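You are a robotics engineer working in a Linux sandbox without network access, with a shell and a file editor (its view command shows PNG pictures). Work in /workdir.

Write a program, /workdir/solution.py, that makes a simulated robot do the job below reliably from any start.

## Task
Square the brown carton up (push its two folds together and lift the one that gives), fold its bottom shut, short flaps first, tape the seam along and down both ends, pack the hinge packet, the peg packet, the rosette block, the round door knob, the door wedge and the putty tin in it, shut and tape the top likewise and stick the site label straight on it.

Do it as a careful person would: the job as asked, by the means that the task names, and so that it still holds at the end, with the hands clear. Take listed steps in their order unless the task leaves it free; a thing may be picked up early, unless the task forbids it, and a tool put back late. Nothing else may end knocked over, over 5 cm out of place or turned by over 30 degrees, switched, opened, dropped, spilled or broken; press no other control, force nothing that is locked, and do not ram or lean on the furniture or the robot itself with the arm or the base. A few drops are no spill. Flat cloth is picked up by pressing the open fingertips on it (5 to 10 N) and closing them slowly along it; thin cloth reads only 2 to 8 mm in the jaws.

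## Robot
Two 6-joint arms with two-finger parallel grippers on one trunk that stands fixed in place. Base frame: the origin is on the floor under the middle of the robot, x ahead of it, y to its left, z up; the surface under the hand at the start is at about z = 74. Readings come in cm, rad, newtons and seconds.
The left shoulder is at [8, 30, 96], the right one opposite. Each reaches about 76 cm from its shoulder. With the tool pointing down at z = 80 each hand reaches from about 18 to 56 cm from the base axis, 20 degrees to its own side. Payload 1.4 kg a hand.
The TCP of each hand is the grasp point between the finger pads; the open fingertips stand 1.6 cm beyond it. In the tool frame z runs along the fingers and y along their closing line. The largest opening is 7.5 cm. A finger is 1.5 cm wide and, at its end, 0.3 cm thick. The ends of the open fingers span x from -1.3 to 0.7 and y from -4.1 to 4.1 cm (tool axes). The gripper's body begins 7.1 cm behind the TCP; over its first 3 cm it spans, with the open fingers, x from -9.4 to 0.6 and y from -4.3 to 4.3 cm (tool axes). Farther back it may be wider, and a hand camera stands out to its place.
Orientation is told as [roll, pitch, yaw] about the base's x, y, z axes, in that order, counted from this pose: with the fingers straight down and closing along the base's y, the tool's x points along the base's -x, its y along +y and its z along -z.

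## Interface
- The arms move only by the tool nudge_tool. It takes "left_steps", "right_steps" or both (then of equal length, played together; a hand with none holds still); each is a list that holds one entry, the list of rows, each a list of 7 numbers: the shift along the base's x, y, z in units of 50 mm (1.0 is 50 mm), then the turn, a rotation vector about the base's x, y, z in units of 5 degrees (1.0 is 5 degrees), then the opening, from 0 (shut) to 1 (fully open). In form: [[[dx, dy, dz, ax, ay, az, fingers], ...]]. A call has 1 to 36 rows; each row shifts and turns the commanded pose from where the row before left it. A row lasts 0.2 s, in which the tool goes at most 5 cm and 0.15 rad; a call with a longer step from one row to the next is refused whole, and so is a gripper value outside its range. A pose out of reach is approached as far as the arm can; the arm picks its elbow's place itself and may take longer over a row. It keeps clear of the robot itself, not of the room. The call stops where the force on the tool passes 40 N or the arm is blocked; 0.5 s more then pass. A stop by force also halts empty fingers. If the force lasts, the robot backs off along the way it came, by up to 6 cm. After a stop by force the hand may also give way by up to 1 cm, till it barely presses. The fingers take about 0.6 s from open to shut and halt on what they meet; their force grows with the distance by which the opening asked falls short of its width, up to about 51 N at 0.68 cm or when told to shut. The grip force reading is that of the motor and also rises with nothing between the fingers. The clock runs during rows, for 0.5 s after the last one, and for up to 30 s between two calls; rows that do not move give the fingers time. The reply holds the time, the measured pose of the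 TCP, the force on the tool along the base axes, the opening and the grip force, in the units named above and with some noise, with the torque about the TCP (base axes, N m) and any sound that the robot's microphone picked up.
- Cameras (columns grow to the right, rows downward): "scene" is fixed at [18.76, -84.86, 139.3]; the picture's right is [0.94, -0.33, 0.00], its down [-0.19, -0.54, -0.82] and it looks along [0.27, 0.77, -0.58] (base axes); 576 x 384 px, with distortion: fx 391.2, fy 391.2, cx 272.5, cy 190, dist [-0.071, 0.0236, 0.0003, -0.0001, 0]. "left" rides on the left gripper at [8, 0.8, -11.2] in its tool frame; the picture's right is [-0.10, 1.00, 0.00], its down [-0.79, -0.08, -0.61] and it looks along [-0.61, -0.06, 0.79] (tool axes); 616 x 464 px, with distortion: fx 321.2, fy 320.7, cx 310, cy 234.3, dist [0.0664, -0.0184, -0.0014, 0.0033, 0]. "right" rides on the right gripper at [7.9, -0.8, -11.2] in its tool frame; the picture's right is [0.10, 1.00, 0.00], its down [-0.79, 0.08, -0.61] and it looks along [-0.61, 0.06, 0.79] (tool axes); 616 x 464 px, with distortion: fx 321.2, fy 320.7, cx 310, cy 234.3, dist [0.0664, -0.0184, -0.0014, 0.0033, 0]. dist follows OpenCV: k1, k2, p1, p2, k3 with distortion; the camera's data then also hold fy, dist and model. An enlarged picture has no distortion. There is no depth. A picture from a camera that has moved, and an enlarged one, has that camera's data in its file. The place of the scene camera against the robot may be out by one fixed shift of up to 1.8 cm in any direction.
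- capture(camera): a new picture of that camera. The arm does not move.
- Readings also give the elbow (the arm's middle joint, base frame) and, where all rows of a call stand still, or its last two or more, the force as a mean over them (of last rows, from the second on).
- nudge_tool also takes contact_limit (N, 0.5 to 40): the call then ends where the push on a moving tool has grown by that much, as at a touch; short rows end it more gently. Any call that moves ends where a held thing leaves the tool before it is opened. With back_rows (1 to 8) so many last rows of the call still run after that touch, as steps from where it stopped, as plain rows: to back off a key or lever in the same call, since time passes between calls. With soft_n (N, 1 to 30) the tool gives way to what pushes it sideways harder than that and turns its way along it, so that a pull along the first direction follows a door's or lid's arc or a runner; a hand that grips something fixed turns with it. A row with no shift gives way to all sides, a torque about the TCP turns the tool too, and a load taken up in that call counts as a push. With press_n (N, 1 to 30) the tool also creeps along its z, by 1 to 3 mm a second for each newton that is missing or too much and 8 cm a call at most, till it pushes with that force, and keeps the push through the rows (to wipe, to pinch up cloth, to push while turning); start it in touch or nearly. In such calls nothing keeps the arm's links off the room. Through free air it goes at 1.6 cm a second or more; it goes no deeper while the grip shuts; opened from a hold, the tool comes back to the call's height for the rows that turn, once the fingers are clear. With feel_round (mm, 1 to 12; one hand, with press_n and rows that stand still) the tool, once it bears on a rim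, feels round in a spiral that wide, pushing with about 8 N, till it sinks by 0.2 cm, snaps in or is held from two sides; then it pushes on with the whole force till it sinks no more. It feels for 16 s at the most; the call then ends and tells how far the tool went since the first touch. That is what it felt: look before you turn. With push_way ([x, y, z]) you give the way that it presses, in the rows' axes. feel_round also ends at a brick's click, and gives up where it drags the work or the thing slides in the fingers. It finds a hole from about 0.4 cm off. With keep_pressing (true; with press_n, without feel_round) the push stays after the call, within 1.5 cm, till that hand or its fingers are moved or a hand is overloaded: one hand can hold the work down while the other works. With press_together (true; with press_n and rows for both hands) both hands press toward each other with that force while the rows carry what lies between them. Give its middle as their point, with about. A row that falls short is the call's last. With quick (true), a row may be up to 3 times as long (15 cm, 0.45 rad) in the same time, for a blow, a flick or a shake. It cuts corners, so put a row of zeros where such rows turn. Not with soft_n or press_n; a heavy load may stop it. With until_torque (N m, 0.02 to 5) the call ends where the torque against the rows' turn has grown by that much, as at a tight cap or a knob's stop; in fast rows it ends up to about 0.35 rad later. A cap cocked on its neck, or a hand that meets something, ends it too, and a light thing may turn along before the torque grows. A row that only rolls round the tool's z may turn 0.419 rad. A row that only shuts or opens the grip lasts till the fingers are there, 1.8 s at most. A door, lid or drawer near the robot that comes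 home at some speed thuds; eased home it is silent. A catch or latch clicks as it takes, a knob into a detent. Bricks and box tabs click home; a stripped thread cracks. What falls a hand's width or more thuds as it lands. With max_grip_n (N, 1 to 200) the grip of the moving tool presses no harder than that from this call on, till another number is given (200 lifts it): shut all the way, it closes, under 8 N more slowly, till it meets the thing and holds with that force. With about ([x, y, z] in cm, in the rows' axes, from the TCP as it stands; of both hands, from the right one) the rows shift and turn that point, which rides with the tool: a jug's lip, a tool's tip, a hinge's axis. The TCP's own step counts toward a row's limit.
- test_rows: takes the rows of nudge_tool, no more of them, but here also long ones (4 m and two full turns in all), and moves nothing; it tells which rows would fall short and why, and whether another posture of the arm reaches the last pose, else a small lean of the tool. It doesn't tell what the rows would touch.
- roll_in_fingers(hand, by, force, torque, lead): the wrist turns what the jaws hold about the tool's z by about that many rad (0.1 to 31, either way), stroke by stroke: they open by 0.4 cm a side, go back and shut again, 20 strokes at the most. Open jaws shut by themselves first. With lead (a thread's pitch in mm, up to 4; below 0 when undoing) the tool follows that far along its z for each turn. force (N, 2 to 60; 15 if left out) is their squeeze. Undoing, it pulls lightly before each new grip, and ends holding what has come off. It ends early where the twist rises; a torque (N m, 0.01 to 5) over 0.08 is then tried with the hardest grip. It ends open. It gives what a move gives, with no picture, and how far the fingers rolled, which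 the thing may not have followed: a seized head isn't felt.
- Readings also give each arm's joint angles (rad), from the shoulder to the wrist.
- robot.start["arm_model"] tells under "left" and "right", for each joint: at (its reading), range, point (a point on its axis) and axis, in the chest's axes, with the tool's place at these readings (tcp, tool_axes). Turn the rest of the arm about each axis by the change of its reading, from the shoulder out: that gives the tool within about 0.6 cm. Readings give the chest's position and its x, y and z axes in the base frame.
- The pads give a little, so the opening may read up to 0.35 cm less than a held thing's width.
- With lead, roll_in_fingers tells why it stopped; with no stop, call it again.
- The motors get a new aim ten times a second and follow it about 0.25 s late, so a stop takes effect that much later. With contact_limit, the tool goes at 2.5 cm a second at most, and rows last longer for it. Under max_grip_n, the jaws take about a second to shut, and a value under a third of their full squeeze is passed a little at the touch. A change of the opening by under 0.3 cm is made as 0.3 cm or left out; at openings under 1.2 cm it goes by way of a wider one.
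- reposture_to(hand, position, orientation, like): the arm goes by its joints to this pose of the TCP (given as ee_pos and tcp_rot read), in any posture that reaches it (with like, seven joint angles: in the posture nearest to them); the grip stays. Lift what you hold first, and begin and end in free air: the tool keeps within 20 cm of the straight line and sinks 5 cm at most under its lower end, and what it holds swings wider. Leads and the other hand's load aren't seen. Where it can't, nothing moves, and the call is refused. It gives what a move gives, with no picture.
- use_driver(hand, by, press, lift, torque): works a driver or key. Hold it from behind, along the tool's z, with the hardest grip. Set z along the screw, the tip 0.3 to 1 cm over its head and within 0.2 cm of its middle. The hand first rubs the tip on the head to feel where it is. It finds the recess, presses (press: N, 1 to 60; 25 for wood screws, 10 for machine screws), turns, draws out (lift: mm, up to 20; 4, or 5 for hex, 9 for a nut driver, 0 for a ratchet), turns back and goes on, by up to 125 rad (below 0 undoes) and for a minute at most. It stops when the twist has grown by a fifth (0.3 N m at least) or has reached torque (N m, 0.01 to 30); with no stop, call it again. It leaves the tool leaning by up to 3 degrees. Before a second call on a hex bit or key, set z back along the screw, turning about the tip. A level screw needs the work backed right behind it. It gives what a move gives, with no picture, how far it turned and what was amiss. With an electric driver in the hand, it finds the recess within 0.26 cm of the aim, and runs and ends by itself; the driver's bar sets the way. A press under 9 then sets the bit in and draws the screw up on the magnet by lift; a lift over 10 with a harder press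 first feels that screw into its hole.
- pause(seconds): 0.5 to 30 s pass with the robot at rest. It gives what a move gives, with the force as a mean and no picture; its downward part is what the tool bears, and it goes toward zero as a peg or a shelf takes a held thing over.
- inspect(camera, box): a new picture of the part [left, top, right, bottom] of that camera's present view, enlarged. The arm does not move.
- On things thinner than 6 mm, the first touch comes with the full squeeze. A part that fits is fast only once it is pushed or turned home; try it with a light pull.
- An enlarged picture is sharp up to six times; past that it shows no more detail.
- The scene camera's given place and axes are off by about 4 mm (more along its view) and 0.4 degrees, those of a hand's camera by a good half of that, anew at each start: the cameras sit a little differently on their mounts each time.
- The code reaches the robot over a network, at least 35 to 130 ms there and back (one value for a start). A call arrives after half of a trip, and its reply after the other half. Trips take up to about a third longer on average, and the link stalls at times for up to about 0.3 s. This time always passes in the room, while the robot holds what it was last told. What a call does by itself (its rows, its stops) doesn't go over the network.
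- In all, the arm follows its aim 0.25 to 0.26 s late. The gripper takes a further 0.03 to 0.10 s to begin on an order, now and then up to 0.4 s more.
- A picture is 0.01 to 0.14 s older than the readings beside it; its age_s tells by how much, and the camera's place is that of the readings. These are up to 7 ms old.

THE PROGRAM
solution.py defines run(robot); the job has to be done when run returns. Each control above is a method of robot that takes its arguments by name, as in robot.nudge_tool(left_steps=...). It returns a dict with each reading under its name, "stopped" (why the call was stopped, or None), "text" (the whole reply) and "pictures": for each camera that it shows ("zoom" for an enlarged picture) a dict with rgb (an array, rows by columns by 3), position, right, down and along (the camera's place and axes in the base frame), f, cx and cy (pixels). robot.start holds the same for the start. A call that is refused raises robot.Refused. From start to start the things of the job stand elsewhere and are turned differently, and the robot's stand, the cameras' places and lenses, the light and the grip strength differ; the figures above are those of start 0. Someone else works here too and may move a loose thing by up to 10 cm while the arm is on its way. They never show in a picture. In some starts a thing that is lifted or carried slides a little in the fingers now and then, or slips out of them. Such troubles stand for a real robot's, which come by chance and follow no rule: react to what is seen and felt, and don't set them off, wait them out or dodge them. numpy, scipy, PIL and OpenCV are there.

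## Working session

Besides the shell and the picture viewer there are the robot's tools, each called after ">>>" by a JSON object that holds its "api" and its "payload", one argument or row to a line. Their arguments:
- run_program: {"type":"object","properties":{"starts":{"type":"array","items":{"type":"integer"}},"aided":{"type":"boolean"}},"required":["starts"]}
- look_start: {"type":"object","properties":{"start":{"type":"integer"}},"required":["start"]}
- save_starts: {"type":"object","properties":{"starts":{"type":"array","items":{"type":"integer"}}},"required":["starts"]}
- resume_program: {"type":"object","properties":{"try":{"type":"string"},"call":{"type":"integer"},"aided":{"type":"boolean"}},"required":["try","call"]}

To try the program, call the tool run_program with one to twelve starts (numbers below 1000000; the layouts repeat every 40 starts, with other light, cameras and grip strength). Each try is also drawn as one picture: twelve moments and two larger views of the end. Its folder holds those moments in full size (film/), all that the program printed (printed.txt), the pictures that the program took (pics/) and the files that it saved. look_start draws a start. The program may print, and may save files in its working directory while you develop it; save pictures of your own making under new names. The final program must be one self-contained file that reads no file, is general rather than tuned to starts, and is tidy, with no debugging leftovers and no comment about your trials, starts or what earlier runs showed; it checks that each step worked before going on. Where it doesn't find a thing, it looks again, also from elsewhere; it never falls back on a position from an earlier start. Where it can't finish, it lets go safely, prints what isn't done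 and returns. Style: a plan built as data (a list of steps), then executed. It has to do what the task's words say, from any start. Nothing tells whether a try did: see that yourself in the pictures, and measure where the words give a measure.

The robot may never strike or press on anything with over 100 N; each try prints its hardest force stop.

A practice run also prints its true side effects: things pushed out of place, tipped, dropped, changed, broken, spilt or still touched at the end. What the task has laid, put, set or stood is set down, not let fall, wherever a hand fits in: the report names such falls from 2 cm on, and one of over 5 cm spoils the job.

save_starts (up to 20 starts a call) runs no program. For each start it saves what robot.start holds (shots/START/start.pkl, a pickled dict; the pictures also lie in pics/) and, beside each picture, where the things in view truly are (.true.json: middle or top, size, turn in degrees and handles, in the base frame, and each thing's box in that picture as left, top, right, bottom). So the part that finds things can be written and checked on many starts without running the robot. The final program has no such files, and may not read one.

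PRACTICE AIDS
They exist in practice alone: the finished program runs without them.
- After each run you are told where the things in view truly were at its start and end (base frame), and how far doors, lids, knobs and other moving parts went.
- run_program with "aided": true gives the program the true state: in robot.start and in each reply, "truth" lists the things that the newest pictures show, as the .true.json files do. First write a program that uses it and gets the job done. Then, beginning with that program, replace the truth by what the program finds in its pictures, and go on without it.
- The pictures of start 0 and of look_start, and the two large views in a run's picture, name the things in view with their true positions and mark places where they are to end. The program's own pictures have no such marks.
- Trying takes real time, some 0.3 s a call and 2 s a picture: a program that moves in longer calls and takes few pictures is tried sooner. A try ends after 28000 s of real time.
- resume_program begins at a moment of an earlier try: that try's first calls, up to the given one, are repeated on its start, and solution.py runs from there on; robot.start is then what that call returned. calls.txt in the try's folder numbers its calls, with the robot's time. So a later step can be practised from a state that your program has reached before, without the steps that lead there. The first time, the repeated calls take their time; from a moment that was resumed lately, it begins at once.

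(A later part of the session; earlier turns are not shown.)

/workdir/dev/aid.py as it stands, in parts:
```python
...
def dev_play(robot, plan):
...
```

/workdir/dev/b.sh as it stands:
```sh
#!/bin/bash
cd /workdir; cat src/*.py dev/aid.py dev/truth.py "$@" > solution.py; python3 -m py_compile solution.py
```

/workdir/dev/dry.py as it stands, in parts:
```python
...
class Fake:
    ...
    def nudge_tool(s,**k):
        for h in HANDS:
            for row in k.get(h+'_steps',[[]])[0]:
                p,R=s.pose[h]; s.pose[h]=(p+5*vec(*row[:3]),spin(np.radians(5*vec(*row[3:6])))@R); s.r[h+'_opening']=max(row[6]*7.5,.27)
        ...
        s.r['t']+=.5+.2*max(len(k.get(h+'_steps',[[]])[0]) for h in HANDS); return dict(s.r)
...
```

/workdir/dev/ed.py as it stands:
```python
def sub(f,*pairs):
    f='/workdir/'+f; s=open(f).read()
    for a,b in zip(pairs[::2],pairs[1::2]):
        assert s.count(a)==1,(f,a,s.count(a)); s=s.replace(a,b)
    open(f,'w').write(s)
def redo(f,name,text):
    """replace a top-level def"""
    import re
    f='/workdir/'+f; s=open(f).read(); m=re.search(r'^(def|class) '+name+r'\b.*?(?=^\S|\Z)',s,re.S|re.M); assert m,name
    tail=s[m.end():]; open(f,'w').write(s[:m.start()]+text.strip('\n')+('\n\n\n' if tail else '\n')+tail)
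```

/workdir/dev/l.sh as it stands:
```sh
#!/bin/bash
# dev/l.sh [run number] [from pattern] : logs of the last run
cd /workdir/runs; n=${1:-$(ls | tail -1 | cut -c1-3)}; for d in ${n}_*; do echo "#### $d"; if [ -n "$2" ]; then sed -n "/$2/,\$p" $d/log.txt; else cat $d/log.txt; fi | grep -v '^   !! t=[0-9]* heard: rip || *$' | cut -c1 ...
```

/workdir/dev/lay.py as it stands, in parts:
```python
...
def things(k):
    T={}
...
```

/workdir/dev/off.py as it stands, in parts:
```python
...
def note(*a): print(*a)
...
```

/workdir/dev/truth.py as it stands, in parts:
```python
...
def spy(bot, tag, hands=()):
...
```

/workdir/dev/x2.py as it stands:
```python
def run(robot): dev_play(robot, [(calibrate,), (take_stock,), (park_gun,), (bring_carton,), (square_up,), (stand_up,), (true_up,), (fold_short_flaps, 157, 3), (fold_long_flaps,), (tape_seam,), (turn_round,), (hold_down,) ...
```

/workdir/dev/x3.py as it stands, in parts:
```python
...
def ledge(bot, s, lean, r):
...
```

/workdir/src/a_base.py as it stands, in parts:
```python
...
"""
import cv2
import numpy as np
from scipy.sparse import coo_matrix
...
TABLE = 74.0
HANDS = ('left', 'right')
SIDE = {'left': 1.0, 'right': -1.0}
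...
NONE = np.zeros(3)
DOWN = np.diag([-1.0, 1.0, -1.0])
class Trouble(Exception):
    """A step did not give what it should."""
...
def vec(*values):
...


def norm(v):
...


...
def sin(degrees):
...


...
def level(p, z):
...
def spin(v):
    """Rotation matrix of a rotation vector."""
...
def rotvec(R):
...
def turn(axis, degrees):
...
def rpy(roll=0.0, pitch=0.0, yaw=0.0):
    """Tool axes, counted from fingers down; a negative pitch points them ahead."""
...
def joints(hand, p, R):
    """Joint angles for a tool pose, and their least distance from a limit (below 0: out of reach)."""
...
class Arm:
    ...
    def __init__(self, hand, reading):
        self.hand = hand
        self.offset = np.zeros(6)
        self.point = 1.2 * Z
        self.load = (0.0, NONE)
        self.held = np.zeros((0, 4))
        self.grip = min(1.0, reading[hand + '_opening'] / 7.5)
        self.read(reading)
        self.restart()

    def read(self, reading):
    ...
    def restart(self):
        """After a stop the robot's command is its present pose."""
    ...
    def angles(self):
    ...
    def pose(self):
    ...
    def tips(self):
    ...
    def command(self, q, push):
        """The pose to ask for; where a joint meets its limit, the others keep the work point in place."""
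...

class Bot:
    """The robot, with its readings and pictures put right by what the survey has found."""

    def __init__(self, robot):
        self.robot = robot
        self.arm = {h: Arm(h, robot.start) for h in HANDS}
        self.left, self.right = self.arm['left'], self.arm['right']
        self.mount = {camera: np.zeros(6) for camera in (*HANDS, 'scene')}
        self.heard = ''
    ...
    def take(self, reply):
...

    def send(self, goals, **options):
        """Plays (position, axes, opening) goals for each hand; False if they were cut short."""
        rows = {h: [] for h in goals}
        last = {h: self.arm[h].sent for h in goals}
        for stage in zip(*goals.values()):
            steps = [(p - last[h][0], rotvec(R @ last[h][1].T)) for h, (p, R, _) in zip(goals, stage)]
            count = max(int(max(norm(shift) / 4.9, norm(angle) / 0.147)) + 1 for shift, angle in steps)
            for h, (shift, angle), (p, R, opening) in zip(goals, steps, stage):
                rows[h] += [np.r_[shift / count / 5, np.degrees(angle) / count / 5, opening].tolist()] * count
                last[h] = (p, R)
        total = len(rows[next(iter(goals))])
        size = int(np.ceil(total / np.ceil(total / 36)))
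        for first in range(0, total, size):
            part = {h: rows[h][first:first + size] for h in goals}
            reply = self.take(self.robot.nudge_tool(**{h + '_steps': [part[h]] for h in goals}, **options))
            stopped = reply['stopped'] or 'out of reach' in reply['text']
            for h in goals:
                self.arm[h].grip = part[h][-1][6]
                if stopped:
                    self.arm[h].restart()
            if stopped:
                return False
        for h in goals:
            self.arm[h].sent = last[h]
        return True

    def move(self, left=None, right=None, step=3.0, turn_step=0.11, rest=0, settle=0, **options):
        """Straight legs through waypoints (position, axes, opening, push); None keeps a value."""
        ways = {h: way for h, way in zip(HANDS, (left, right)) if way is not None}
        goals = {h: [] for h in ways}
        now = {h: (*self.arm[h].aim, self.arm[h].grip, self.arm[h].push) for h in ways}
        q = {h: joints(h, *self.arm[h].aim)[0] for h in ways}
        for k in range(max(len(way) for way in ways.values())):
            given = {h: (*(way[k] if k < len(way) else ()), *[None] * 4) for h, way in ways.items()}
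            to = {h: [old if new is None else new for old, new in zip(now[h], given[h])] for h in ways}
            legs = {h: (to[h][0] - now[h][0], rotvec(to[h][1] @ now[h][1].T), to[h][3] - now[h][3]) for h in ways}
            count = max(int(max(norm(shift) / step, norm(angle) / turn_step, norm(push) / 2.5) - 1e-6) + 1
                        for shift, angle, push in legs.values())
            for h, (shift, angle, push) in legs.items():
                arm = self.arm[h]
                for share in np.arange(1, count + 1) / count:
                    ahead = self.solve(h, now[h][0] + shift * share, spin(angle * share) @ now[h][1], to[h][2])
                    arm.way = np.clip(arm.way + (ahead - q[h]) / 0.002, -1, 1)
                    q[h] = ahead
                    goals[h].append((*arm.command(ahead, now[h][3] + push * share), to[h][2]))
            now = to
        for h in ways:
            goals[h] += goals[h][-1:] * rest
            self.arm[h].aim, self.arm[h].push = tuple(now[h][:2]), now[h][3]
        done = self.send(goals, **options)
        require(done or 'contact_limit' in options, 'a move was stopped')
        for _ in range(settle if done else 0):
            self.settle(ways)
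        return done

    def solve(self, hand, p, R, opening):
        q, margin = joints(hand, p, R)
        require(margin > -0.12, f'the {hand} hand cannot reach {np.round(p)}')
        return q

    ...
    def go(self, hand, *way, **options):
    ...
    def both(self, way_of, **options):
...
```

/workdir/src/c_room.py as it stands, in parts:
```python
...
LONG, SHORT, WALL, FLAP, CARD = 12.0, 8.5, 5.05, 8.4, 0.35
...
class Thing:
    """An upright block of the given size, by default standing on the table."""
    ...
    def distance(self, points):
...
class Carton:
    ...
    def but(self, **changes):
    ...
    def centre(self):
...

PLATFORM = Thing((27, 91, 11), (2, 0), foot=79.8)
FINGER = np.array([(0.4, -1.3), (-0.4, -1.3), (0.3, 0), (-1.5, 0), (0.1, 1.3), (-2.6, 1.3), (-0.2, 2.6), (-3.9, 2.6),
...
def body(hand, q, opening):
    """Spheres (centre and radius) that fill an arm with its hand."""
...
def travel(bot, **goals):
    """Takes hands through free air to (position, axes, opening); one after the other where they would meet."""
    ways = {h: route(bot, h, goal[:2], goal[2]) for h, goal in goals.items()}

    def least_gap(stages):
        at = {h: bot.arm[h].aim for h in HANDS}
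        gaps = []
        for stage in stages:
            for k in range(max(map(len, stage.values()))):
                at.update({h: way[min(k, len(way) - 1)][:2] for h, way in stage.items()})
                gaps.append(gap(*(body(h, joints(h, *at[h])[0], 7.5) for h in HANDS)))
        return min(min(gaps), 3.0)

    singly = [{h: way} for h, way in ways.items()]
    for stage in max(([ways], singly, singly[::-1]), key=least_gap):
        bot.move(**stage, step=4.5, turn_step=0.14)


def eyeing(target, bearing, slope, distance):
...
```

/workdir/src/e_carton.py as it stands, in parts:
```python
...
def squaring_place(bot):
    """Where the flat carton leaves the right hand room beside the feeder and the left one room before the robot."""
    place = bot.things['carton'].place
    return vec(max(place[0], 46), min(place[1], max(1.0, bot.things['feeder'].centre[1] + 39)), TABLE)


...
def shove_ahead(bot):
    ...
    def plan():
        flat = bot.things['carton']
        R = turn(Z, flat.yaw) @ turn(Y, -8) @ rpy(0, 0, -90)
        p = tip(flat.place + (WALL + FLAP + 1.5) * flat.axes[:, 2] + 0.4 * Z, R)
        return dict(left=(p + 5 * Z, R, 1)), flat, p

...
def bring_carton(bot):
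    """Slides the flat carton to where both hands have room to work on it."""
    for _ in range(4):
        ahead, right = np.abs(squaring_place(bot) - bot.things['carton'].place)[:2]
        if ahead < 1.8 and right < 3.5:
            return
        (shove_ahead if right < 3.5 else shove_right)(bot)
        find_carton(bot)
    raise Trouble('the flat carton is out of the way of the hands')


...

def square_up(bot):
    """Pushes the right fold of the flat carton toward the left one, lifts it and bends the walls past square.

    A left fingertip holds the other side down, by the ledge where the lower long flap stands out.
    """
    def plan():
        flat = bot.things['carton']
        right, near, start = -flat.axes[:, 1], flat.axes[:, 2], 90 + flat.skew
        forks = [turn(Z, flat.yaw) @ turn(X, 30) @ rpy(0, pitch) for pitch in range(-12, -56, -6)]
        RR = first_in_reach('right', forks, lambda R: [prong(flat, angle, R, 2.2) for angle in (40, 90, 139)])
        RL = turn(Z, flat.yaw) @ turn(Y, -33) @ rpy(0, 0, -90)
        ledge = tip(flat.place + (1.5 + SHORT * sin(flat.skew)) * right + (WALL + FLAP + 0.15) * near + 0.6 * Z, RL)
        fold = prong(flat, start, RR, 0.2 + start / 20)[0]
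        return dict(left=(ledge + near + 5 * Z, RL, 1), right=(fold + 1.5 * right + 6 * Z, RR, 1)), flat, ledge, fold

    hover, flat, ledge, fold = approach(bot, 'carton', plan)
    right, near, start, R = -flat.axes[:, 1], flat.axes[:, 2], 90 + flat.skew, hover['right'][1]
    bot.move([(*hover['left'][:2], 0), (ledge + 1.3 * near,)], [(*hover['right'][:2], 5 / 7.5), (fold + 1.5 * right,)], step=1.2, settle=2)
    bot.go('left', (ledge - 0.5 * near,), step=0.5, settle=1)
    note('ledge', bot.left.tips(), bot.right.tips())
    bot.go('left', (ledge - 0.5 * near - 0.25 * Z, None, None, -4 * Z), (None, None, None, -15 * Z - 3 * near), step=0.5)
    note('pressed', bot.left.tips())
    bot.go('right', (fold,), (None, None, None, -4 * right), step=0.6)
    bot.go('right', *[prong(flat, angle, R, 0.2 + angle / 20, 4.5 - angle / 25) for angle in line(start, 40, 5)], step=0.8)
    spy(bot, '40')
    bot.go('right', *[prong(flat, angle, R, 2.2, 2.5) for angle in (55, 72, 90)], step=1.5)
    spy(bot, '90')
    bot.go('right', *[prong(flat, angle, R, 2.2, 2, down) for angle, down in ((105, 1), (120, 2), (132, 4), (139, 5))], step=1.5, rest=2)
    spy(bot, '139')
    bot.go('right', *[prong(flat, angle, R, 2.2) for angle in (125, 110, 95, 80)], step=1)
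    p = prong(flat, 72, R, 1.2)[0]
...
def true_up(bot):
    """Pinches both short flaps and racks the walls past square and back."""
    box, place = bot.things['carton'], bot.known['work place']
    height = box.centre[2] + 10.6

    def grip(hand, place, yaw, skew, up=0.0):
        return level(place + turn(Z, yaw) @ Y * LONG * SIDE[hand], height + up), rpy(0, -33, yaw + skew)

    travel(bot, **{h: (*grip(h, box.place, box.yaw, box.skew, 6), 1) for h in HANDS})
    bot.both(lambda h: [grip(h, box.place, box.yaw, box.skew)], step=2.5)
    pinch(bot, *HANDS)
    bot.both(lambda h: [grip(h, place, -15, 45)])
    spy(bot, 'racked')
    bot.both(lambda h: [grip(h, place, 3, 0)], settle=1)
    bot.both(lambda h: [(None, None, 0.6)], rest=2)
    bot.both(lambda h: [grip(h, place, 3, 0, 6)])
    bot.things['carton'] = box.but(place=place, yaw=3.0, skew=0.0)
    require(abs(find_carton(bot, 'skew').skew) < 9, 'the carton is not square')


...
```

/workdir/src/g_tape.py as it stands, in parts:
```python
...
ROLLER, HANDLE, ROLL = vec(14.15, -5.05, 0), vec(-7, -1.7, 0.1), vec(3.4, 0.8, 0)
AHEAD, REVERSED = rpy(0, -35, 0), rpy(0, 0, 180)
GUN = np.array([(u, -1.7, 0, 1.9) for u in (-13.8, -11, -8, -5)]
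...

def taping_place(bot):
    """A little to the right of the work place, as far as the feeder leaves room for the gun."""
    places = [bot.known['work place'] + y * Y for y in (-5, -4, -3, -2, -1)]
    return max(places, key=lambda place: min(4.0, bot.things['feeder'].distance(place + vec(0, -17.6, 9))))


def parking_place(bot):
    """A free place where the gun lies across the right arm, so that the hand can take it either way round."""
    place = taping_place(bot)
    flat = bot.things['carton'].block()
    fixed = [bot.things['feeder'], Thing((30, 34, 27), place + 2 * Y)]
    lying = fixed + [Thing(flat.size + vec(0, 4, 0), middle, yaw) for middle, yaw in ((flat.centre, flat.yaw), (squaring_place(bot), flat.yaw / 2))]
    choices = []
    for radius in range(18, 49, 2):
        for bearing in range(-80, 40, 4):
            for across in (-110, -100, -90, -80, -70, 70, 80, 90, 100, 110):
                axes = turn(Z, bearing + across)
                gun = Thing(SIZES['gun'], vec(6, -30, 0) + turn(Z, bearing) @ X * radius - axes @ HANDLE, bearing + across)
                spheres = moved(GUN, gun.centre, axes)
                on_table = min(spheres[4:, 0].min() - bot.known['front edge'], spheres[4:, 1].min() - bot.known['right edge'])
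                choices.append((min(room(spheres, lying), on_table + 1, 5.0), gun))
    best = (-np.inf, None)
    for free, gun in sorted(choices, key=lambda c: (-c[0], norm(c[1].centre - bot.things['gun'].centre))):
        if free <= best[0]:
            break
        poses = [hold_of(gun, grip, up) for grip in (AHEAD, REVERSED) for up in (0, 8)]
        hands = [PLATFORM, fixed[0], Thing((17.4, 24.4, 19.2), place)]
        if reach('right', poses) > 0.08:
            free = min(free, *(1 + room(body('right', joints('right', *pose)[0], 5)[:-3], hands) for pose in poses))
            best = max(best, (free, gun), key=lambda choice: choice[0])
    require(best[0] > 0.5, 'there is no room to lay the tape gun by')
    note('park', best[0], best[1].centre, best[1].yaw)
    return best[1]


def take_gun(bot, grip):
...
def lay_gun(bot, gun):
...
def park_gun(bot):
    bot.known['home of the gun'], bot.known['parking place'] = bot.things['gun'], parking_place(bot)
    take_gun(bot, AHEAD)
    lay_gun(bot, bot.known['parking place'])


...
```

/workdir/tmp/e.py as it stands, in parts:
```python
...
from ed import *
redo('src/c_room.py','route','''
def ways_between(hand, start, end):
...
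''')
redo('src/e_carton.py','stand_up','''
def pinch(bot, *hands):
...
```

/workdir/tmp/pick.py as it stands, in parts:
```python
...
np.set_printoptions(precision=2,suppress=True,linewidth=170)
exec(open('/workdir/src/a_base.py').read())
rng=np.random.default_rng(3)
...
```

```bash
cd /workdir && cat > dev/x4.py <<'E'
import re
def probe(bot):
    a = bot.right
    for name, R, z in [('p0', rpy(0,0,0), 76), ('p-35', rpy(0,-35,0), 77), ('p-35', rpy(0,-35,0), 84), ('p-35', rpy(0,-35,0), 88),('p-60', rpy(0,-60,0), 82), ('p-60', rpy(0,-60,0), 95), ('y90', rpy(0,0,90), 76), ('y90 l33', turn(Y,-33) @ rpy(0,0,90), 76),
                       ('y90 l33', turn(Y,-33) @ rpy(0,0,90), 79), ('y90 l70', turn(Y,-70) @ rpy(0,0,90), 80), ('y90 l70', turn(Y,-70) @ rpy(0,0,90), 86), ('y-60', rpy(0,0,-60), 76), ('y130', rpy(0,0,130), 76), ('r50', rpy(50,0,0), 78)]:
        for y in (-5,):
            rows, p0, R0 = [], *a.read_at
            pts = [(vec(45, y, z), R)] + [(vec(x, y, z), R) for x in np.arange(44, 16, -1.0)]
            for p, Q in pts:
                rows.append(np.r_[(p - p0) / 5, np.degrees(rotvec(Q @ R0.T)) / 5, 1].tolist()); p0, R0 = p, Q
            t = bot.robot.robot.test_rows(right_steps=[rows])['text']
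            m = re.search(r"row (\d+)[^\n]*?(robot's body|itself)[^\n]*?by ([\d.]+)", t)
            if m:
                p = pts[int(m.group(1)) - 1][0] + float(m.group(3)) * X; S = body('right', joints('right', p, R)[0], 7.5); d = PLATFORM.distance(S[:, :3]) - S[:, 3]; i = d[:-3].argmin()
                note(name, z, 'x', p[0], 'model gap', d[i], 'sphere', i, S[i], t[:0])
            else: note(name, z, t[:200])
    note(t[:600])
def run(robot): dev_play(robot, [(probe,)])
E
dev/b.sh dev/x4.py
```

```text
(no output)
```

>>> {"api": "run_program", "payload": {
  "starts": [7]
}}

```text
start 7: the program ran to its end; ended at 2 s after 14 calls; force stops 0; side effects: none; picture: runs/073_start7/film.png
truly, at the start (base frame, cm): brown carton middle [38.5, 24.0, 74.2], turned -90.0 degrees; hinge packet middle [50.3, 41.2, 75.4], turned 5.0 degrees; brown carton inside top [34.0, 24.0, 82.8], turned -90.0 degrees; peg packet middle [27.4, 49.8, 75.7], turned -84.0 degrees; rosette block middle [57.2, 30.5, 75.2], turned 14.0 degrees; round door knob middle [58.5, 55.0, 75.9], turned -109.0 degrees; door wedge middle [28.2, 61.7, 75.5], turned 146.0 degrees; putty tin middle [37.0, 43.8, 75.7], turned 153.0 degrees; site label middle [37.0, -30.0, 81.5], turned -90.0 degrees; brown carton back bottom flap middle [29.1, 7.0, 75.2], turned to 0.0 degrees (shut 90.0, open 0.0); brown carton back wall middle [38.5, 7.0, 75.2], turned to 178.0 degrees (shut 90.0, open 0.0); brown carton left bottom flap middle [29.5, 27.5, 74.9], turned to 0.0 degrees (shut 90.0, open 0.0); blue tape gun middle [40.9, -15.3, 76.9], turned 5.0 degrees; brown carton left wall middle [38.5, 27.5, 74.9], turned to 2.0 degrees (shut 90.0, open 0.0); brown carton back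 top flap middle [47.9, 7.0, 75.2], turned to 0.0 degrees (shut 90.0, open 0.0); brown carton front bottom flap middle [29.1, 24.0, 74.2], turned to 0.0 degrees (shut 90.0, open 0.0)
truly, at the end (base frame, cm): brown carton middle [38.5, 24.0, 74.2], turned -90.0 degrees; hinge packet middle [50.3, 41.2, 75.4], turned 5.0 degrees; brown carton inside top [34.0, 24.0, 82.8], turned -90.0 degrees; peg packet middle [27.4, 49.8, 75.7], turned -84.0 degrees; rosette block middle [57.2, 30.5, 75.2], turned 14.0 degrees; round door knob middle [58.5, 55.0, 75.9], turned -109.0 degrees; door wedge middle [28.2, 61.7, 75.5], turned 146.0 degrees; putty tin middle [37.0, 43.8, 75.7], turned 153.0 degrees; site label middle [37.0, -30.0, 81.5], turned -90.0 degrees; brown carton back bottom flap middle [29.1, 7.0, 75.2], turned to 0.0 degrees (shut 90.0, open 0.0); brown carton back wall middle [38.5, 7.0, 75.2], turned to 178.0 degrees (shut 90.0, open 0.0); brown carton left bottom flap middle [29.5, 27.5, 74.9], turned to 0.0 degrees (shut 90.0, open 0.0); blue tape gun middle [40.9, -15.3, 76.9], turned 5.0 degrees; brown carton left wall middle [38.5, 27.5, 74.9], turned to 2.0 degrees (shut 90.0, open 0.0); brown carton back top flap middle [47.9, 7.0, 75.2], turned to 0.0 degrees (shut 90.0, open 0.0); brown carton front bottom flap middle [29.1, 24.0, 74.2], turned to 0.0 degrees (shut 90.0, open 0.0)
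truly, parts that move: brown carton back bottom flap turns from 90 (shut) to 0 (open) degrees: 0 at the start, 0 to 0 on the way, 0 at the end; brown carton back wall turns from 90 (shut) to 0 (open) degrees: 178 at the start, 178 to 178 on the way, 178 at the end; brown carton left bottom flap turns from 90 (shut) to 0 (open) degrees: 0 at the start, 0 to 0 on the way, 0 at the end; brown carton left wall turns from 90 (shut) to 0 (open) degrees: 2 at the start, 2 to 2 on the way, 2 at the end; brown carton back top flap turns from 90 (shut) to 0 (open) degrees: 0 at the start, 0 to 0 on the way, 0 at the end; brown carton front bottom flap turns from 90 (shut) to 0 (open) degrees: 0 at the start, 0 to 0 on the way, 0 at the end
```

```bash
cd /workdir && W=260 dev/l.sh
```

```text
#### 073_start7
p0 76 every row is in reach
p-35 77 x 31.9 model gap 1.62 sphere 36 [18.92 -5.   81.59  1.8 ] 
p-35 84 x 18.5 model gap -4.01 sphere 36 [ 5.52 -5.   88.59  1.8 ] 
p-35 88 every row is in reach
p-60 82 x 32.5 model gap 1.5 sphere 36 [18.8  -5.   80.67  1.8 ] 
p-60 95 every row is in reach
y90 76 x 22.7 model gap 1.05 sphere 11 [17.83  3.3  81.2   1.27] 
y90 l33 76 x 26.1 model gap -1.56 sphere 39 [17.04 -0.6  89.95  3.1 ] 
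y90 l33 79 x 25.5 model gap -0.77 sphere 35 [16.46 -0.6  92.92  3.1 ] 
y90 l70 80 x 35.7 model gap -2.17 sphere 44 [17.63 -5.7  90.46  4.3 ] 
y90 l70 86 x 26.0 model gap -3.28 sphere 34 [13.31 -0.6  90.62  3.1 ] 
y-60 76 x 22.0 model gap 0.7 sphere 36 [18.    1.93 87.2   1.8 ] 
y130 76 x 27.2 model gap 1.36 sphere 11 [18.13 -1.78 81.2   1.27] 
r50 78 x 26.6 model gap 1.3 sphere 36 [ 18.6  -13.58  85.2    1.8 ] 
right hand would fall short: row 20, 21, 22, 23, 24, 25, 26, 27, 28, 29 (row 20: the arm would meet the robot's body; short by 0.6 cm and 0.0 rad; no clear posture reaches the last pose from here)
== 0 probe t=0.0 call=0 cpu=0
```

```bash
cd /workdir && python3 - <<'E'
import sys,re; sys.path.insert(0,'dev')
from ed import *
s=open('src/a_base.py').read()
a=s.index('    def send('); b=s.index('    def move(')
s=s[:a]+'''    def send(self, goals, **options):
        """Plays (position, axes, opening) goals for each hand; False if a touch or a block has cut them short."""
        arms, todo, mishaps = [self.arm[h] for h in goals], list(zip(*goals.values())), 0
        while todo:
            todo = finely([arm.sent for arm in arms], todo)
            size = int(np.ceil(len(todo) / np.ceil(len(todo) / 36)))
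            rows = {arm.hand + '_steps': [rows_of(arm.sent, part)] for arm, part in zip(arms, zip(*todo[:size]))}
            reply = self.take(self.robot.nudge_tool(**rows, **options))
            short = 'out of reach' in reply['text']
            cut = re.search(r'row (\\d+)', reply['stopped'] or reply['text']) if reply['stopped'] or short else None
            size = min(size, int(cut[1])) if cut else size
            for arm, (p, R, opening) in zip(arms, todo[size - 1]):
                arm.sent, arm.grip = arm.read_at if reply['stopped'] else (p, R), opening
                if short and f'{arm.hand} hand out of reach' in reply['text']:
                    arm.sent, arm.astray = arm.command(arm.angles(), arm.push), True
            mishaps += bool(cut)
            if mishaps > 8 or reply['stopped'] and 'left the tool' not in reply['stopped']:
                for arm in arms:
                    arm.restart()
                return False
            todo = todo[size - bool(reply['stopped']):]
        return True

'''+s[b:]
open('src/a_base.py','w').write(s)
sub('src/a_base.py','import cv2\n','import re\n\nimport cv2\n',
"        self.held = np.zeros((0, 4))\n","        self.held = np.zeros((0, 4))\n        self.astray = False\n",
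'class Bot:','''def finely(poses, stages):
    """The stages, with as many between them as keep every row within the robot's longest step."""
    fine = []
    for stage in stages:
        steps = [(p - p0, rotvec(R @ R0.T)) for (p0, R0, *_), (p, R, _) in zip(poses, stage)]
        count = max(int(max(norm(shift) / 4.9, norm(angle) / 0.147)) + 1 for shift, angle in steps)
        fine += [[(p - shift * rest, spin(-angle * rest) @ R, opening) for (p, R, opening), (shift, angle) in zip(stage, steps)]
                 for rest in np.arange(count)[::-1] / count]
        poses = stage
    return fine


def rows_of(start, goals):
    return [np.r_[(p - p0) / 5, np.degrees(rotvec(R @ R0.T)) / 5, opening].tolist()
            for (p0, R0, *_), (p, R, opening) in zip([start, *goals], goals)]


class Bot:''',
"    def solve(self, hand",'''    def regain(self):
        """In free air: gives a hand whose command is no longer known exactly a new one."""
        for arm in self.arm.values():
            if getattr(arm, 'astray', False) and not norm(arm.push):
                p, R = arm.sent
                try:
                    self.take(self.robot.reposture_to(hand=arm.hand, position=p.tolist(),
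                                                      orientation=Rotation.from_matrix(R @ DOWN).as_euler('xyz').tolist()))
                    arm.astray = False
                except self.robot.Refused:
                    pass

    def solve(self, hand''')
sub('src/c_room.py',"PLATFORM = Thing((27, 91, 11), (2, 0), foot=79.8)","PLATFORM = Thing((29, 91, 10.2), (2.5, 0), foot=76)",
"        bot.move(**stage, step=4.5, turn_step=0.14)\n","        bot.move(**stage, step=4.5, turn_step=0.14)\n    bot.regain()\n")
sub('src/g_tape.py',"AHEAD, REVERSED = rpy(0, -35, 0), rpy(0, 0, 180)","REVERSED = rpy(0, 0, 180)",
"def taping_place(",'''def carrying_grip(home):
    """The fingers point the farther ahead, the farther away the gun belongs."""
    return rpy(0, np.interp(home.centre[0], [40, 52], [-12, -35]), 0)


def taping_place(''',"for grip in (AHEAD, REVERSED)","for grip in (carrying_grip(bot.things['gun']), REVERSED)",
"    take_gun(bot, AHEAD)\n    lay_gun(bot, bot.known","    take_gun(bot, carrying_grip(bot.things['gun']))\n    lay_gun(bot, bot.known",
"take_gun(bot, AHEAD)","take_gun(bot, carrying_grip(home))")
sub('src/e_carton.py',"""    place = bot.things['carton'].place
    return vec(max(place[0], 46), min(place[1], max(1.0, bot.things['feeder'].centre[1] + 39)), TABLE)
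""","""    flat = bot.things['carton']
    least = max(45.0, bot.known['front edge'] + 16.7 + 7 * sin(max(flat.yaw, 0)))
    return vec(max(flat.place[0], least), min(flat.place[1], max(1.0, bot.things['feeder'].centre[1] + 39)), TABLE)
""","if ahead < 1.8 and","if ahead < 1 and",
"+ (WALL + FLAP + 0.15) * near + 0.6 * Z, RL)","+ (WALL + FLAP + 0.15) * near, RL)",
"""    bot.move([(*hover['left'][:2], 0), (ledge + 1.3 * near,)], [(*hover['right'][:2], 5 / 7.5), (fold + 1.5 * right,)], step=1.2, settle=2)
    bot.go('left', (ledge - 0.5 * near,), step=0.5, settle=1)
    note('ledge', bot.left.tips(), bot.right.tips())
    bot.go('left', (ledge - 0.5 * near - 0.25 * Z, None, None, -4 * Z), (None, None, None, -15 * Z - 3 * near), step=0.5)
    note('pressed', bot.left.tips())
""","""    bot.move([(*hover['left'][:2], 0), (ledge + 1.2 * near + Z,)], [(*hover['right'][:2], 5 / 7.5), (fold + 1.5 * right,)], step=1.2, settle=2)
    press_ledge(bot, ledge, near)
""","def square_up(",'''def press_ledge(bot, ledge, near):
    """Feels for the table, goes in just over the lower flap and presses on it; lower if it has come onto the upper one."""
    bot.go('left', (ledge + 1.2 * near,), (None, None, None, -3 * Z), step=0.4, rest=1)
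    table = bot.left.pose()[0][2]
    for height in (0.45, 0.25, 0.1):
        p = level(ledge, table + height)
        bot.go('left', (p + 1.2 * near + 0.2 * Z, None, None, NONE), (p + 0.8 * near,), step=0.5, settle=2)
        bot.go('left', (p - 0.5 * near,), step=0.5, settle=1)
        z = bot.left.pose()[0][2]
        bot.go('left', (p - 0.5 * near - 0.25 * Z, None, None, -4 * Z), (None, None, None, -15 * Z - 3 * near), step=0.5)
        note('ledge', table - ledge[2], z - table, bot.left.pose()[0][2] - table)
        if bot.left.pose()[0][2] < table + 0.35:
            return
        bot.go('left', (p + 0.7 * Z, None, None, NONE), (p + 1.2 * near + 0.7 * Z,), step=0.5)
    raise Trouble('the left hand has not found the ledge of the lower flap')


def square_up(''',
"""    bot.both(lambda h: [grip(h, place, 3, 0)], settle=1)
    bot.both(lambda h: [(None, None, 0.6)], rest=2)
    bot.both(lambda h: [grip(h, place, 3, 0, 6)])
    bot.things['carton'] = box.but(place=place, yaw=3.0, skew=0.0)
""","""    bot.both(lambda h: [(*grip(h, place, 0, 0), 0, -2.5 * Z)], settle=0)
    for hand in HANDS:
        p, R = grip(hand, place, 0, 0)
        crease = level(p, box.centre[2] + WALL - 0.2)
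        bot.go(hand, *[(crease + F @ (p - crease), F @ R) for F in (turn(X, angle * SIDE[hand]) for angle in (15, 30, 42, 25, 5))], step=1.5)
        spy(bot, 'creased')
    bot.both(lambda h: [(None, None, 0.6, NONE)], rest=2)
    bot.both(lambda h: [grip(h, place, 0, 0, 6)])
    bot.things['carton'] = box.but(place=place, yaw=0.0, skew=0.0, upper=(15, 15, 0, 0))
""",'"""Pinches both short flaps and racks the walls past square and back."""','"""Pinches both short flaps, racks the walls past square and back, and breaks the creases of these flaps."""')
sub('dev/x2.py','(true_up,), ','(true_up,), ')
E
python3 dev/dry.py dev/x2.py 0 1 2 3 4 5 6 7 8 9 2>&1 | grep -E 'square_up|bring|park|stand_up|true_up|return|FAILED|Error|REQ' | cut -c1-190; dev/b.sh dev/x2.py
```

```text
  0 stand_up: margin 0.02 l [29.  5. 91.] q=[ 56.   8. 174. -79.  94. -73.] Ltravel:15<stand_up
  0 true_up: arms -5.9 Ltrue_up:17
  1 true_up: arms -4.8 Ltrue_up:17
  2 bring_carton: hinge packet 0.2 l [52. 32. 76.] Lshove_right:16
  2 true_up: arms -5.0 Ltrue_up:17
  3 stand_up: margin 0.02 l [31. 14. 91.] q=[ 17. -24. 174. -32.  47. -84.] Ltravel:15<stand_up
  3 true_up: arms -5.9 Ltrue_up:17
  4 stand_up: margin -0.02 l [29. 10. 91.] q=[ 42. -22. 176. -44.  78. -69.] Ltravel:15<stand_up
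  4 true_up: arms -5.9 Ltrue_up:17
  5 stand_up: margin -0.03 l [32. 17. 91.] q=[ 13. -29. 177. -32.  52. -81.] Ltravel:15<stand_up
  5 true_up: arms -5.9 Ltrue_up:17
  6 stand_up: margin -0.03 l [29. 10. 91.] q=[ 43. -23. 177. -43.  80. -68.] Ltravel:15<stand_up
  6 true_up: arms -5.9 Ltrue_up:17
  7 bring_carton: arms 0.4 Ltravel:15<approach | platform -0.5 l [23. 10. 81.] Ltravel:15<approach
  7 square_up: margin -0.04 l [ 31.  36. 107.] q=[-27.  -5.  89.  90.  54. -81.] Ltravel:15<watch_carton
  7 stand_up: margin -0.07 l [29. 19. 91.] q=[  5. -47. 179. -13.  45. -86.] Ltravel:15<stand_up
  7 true_up: arms -5.9 Ltrue_up:17
  8 true_up: arms -5.9 Ltrue_up:17
  9 stand_up: margin 0.02 l [36. 16. 91.] q=[ 13.  -3. 173. -61.  52. -83.] Ltravel:15<stand_up
  9 true_up: arms -5.0 Ltrue_up:17
```

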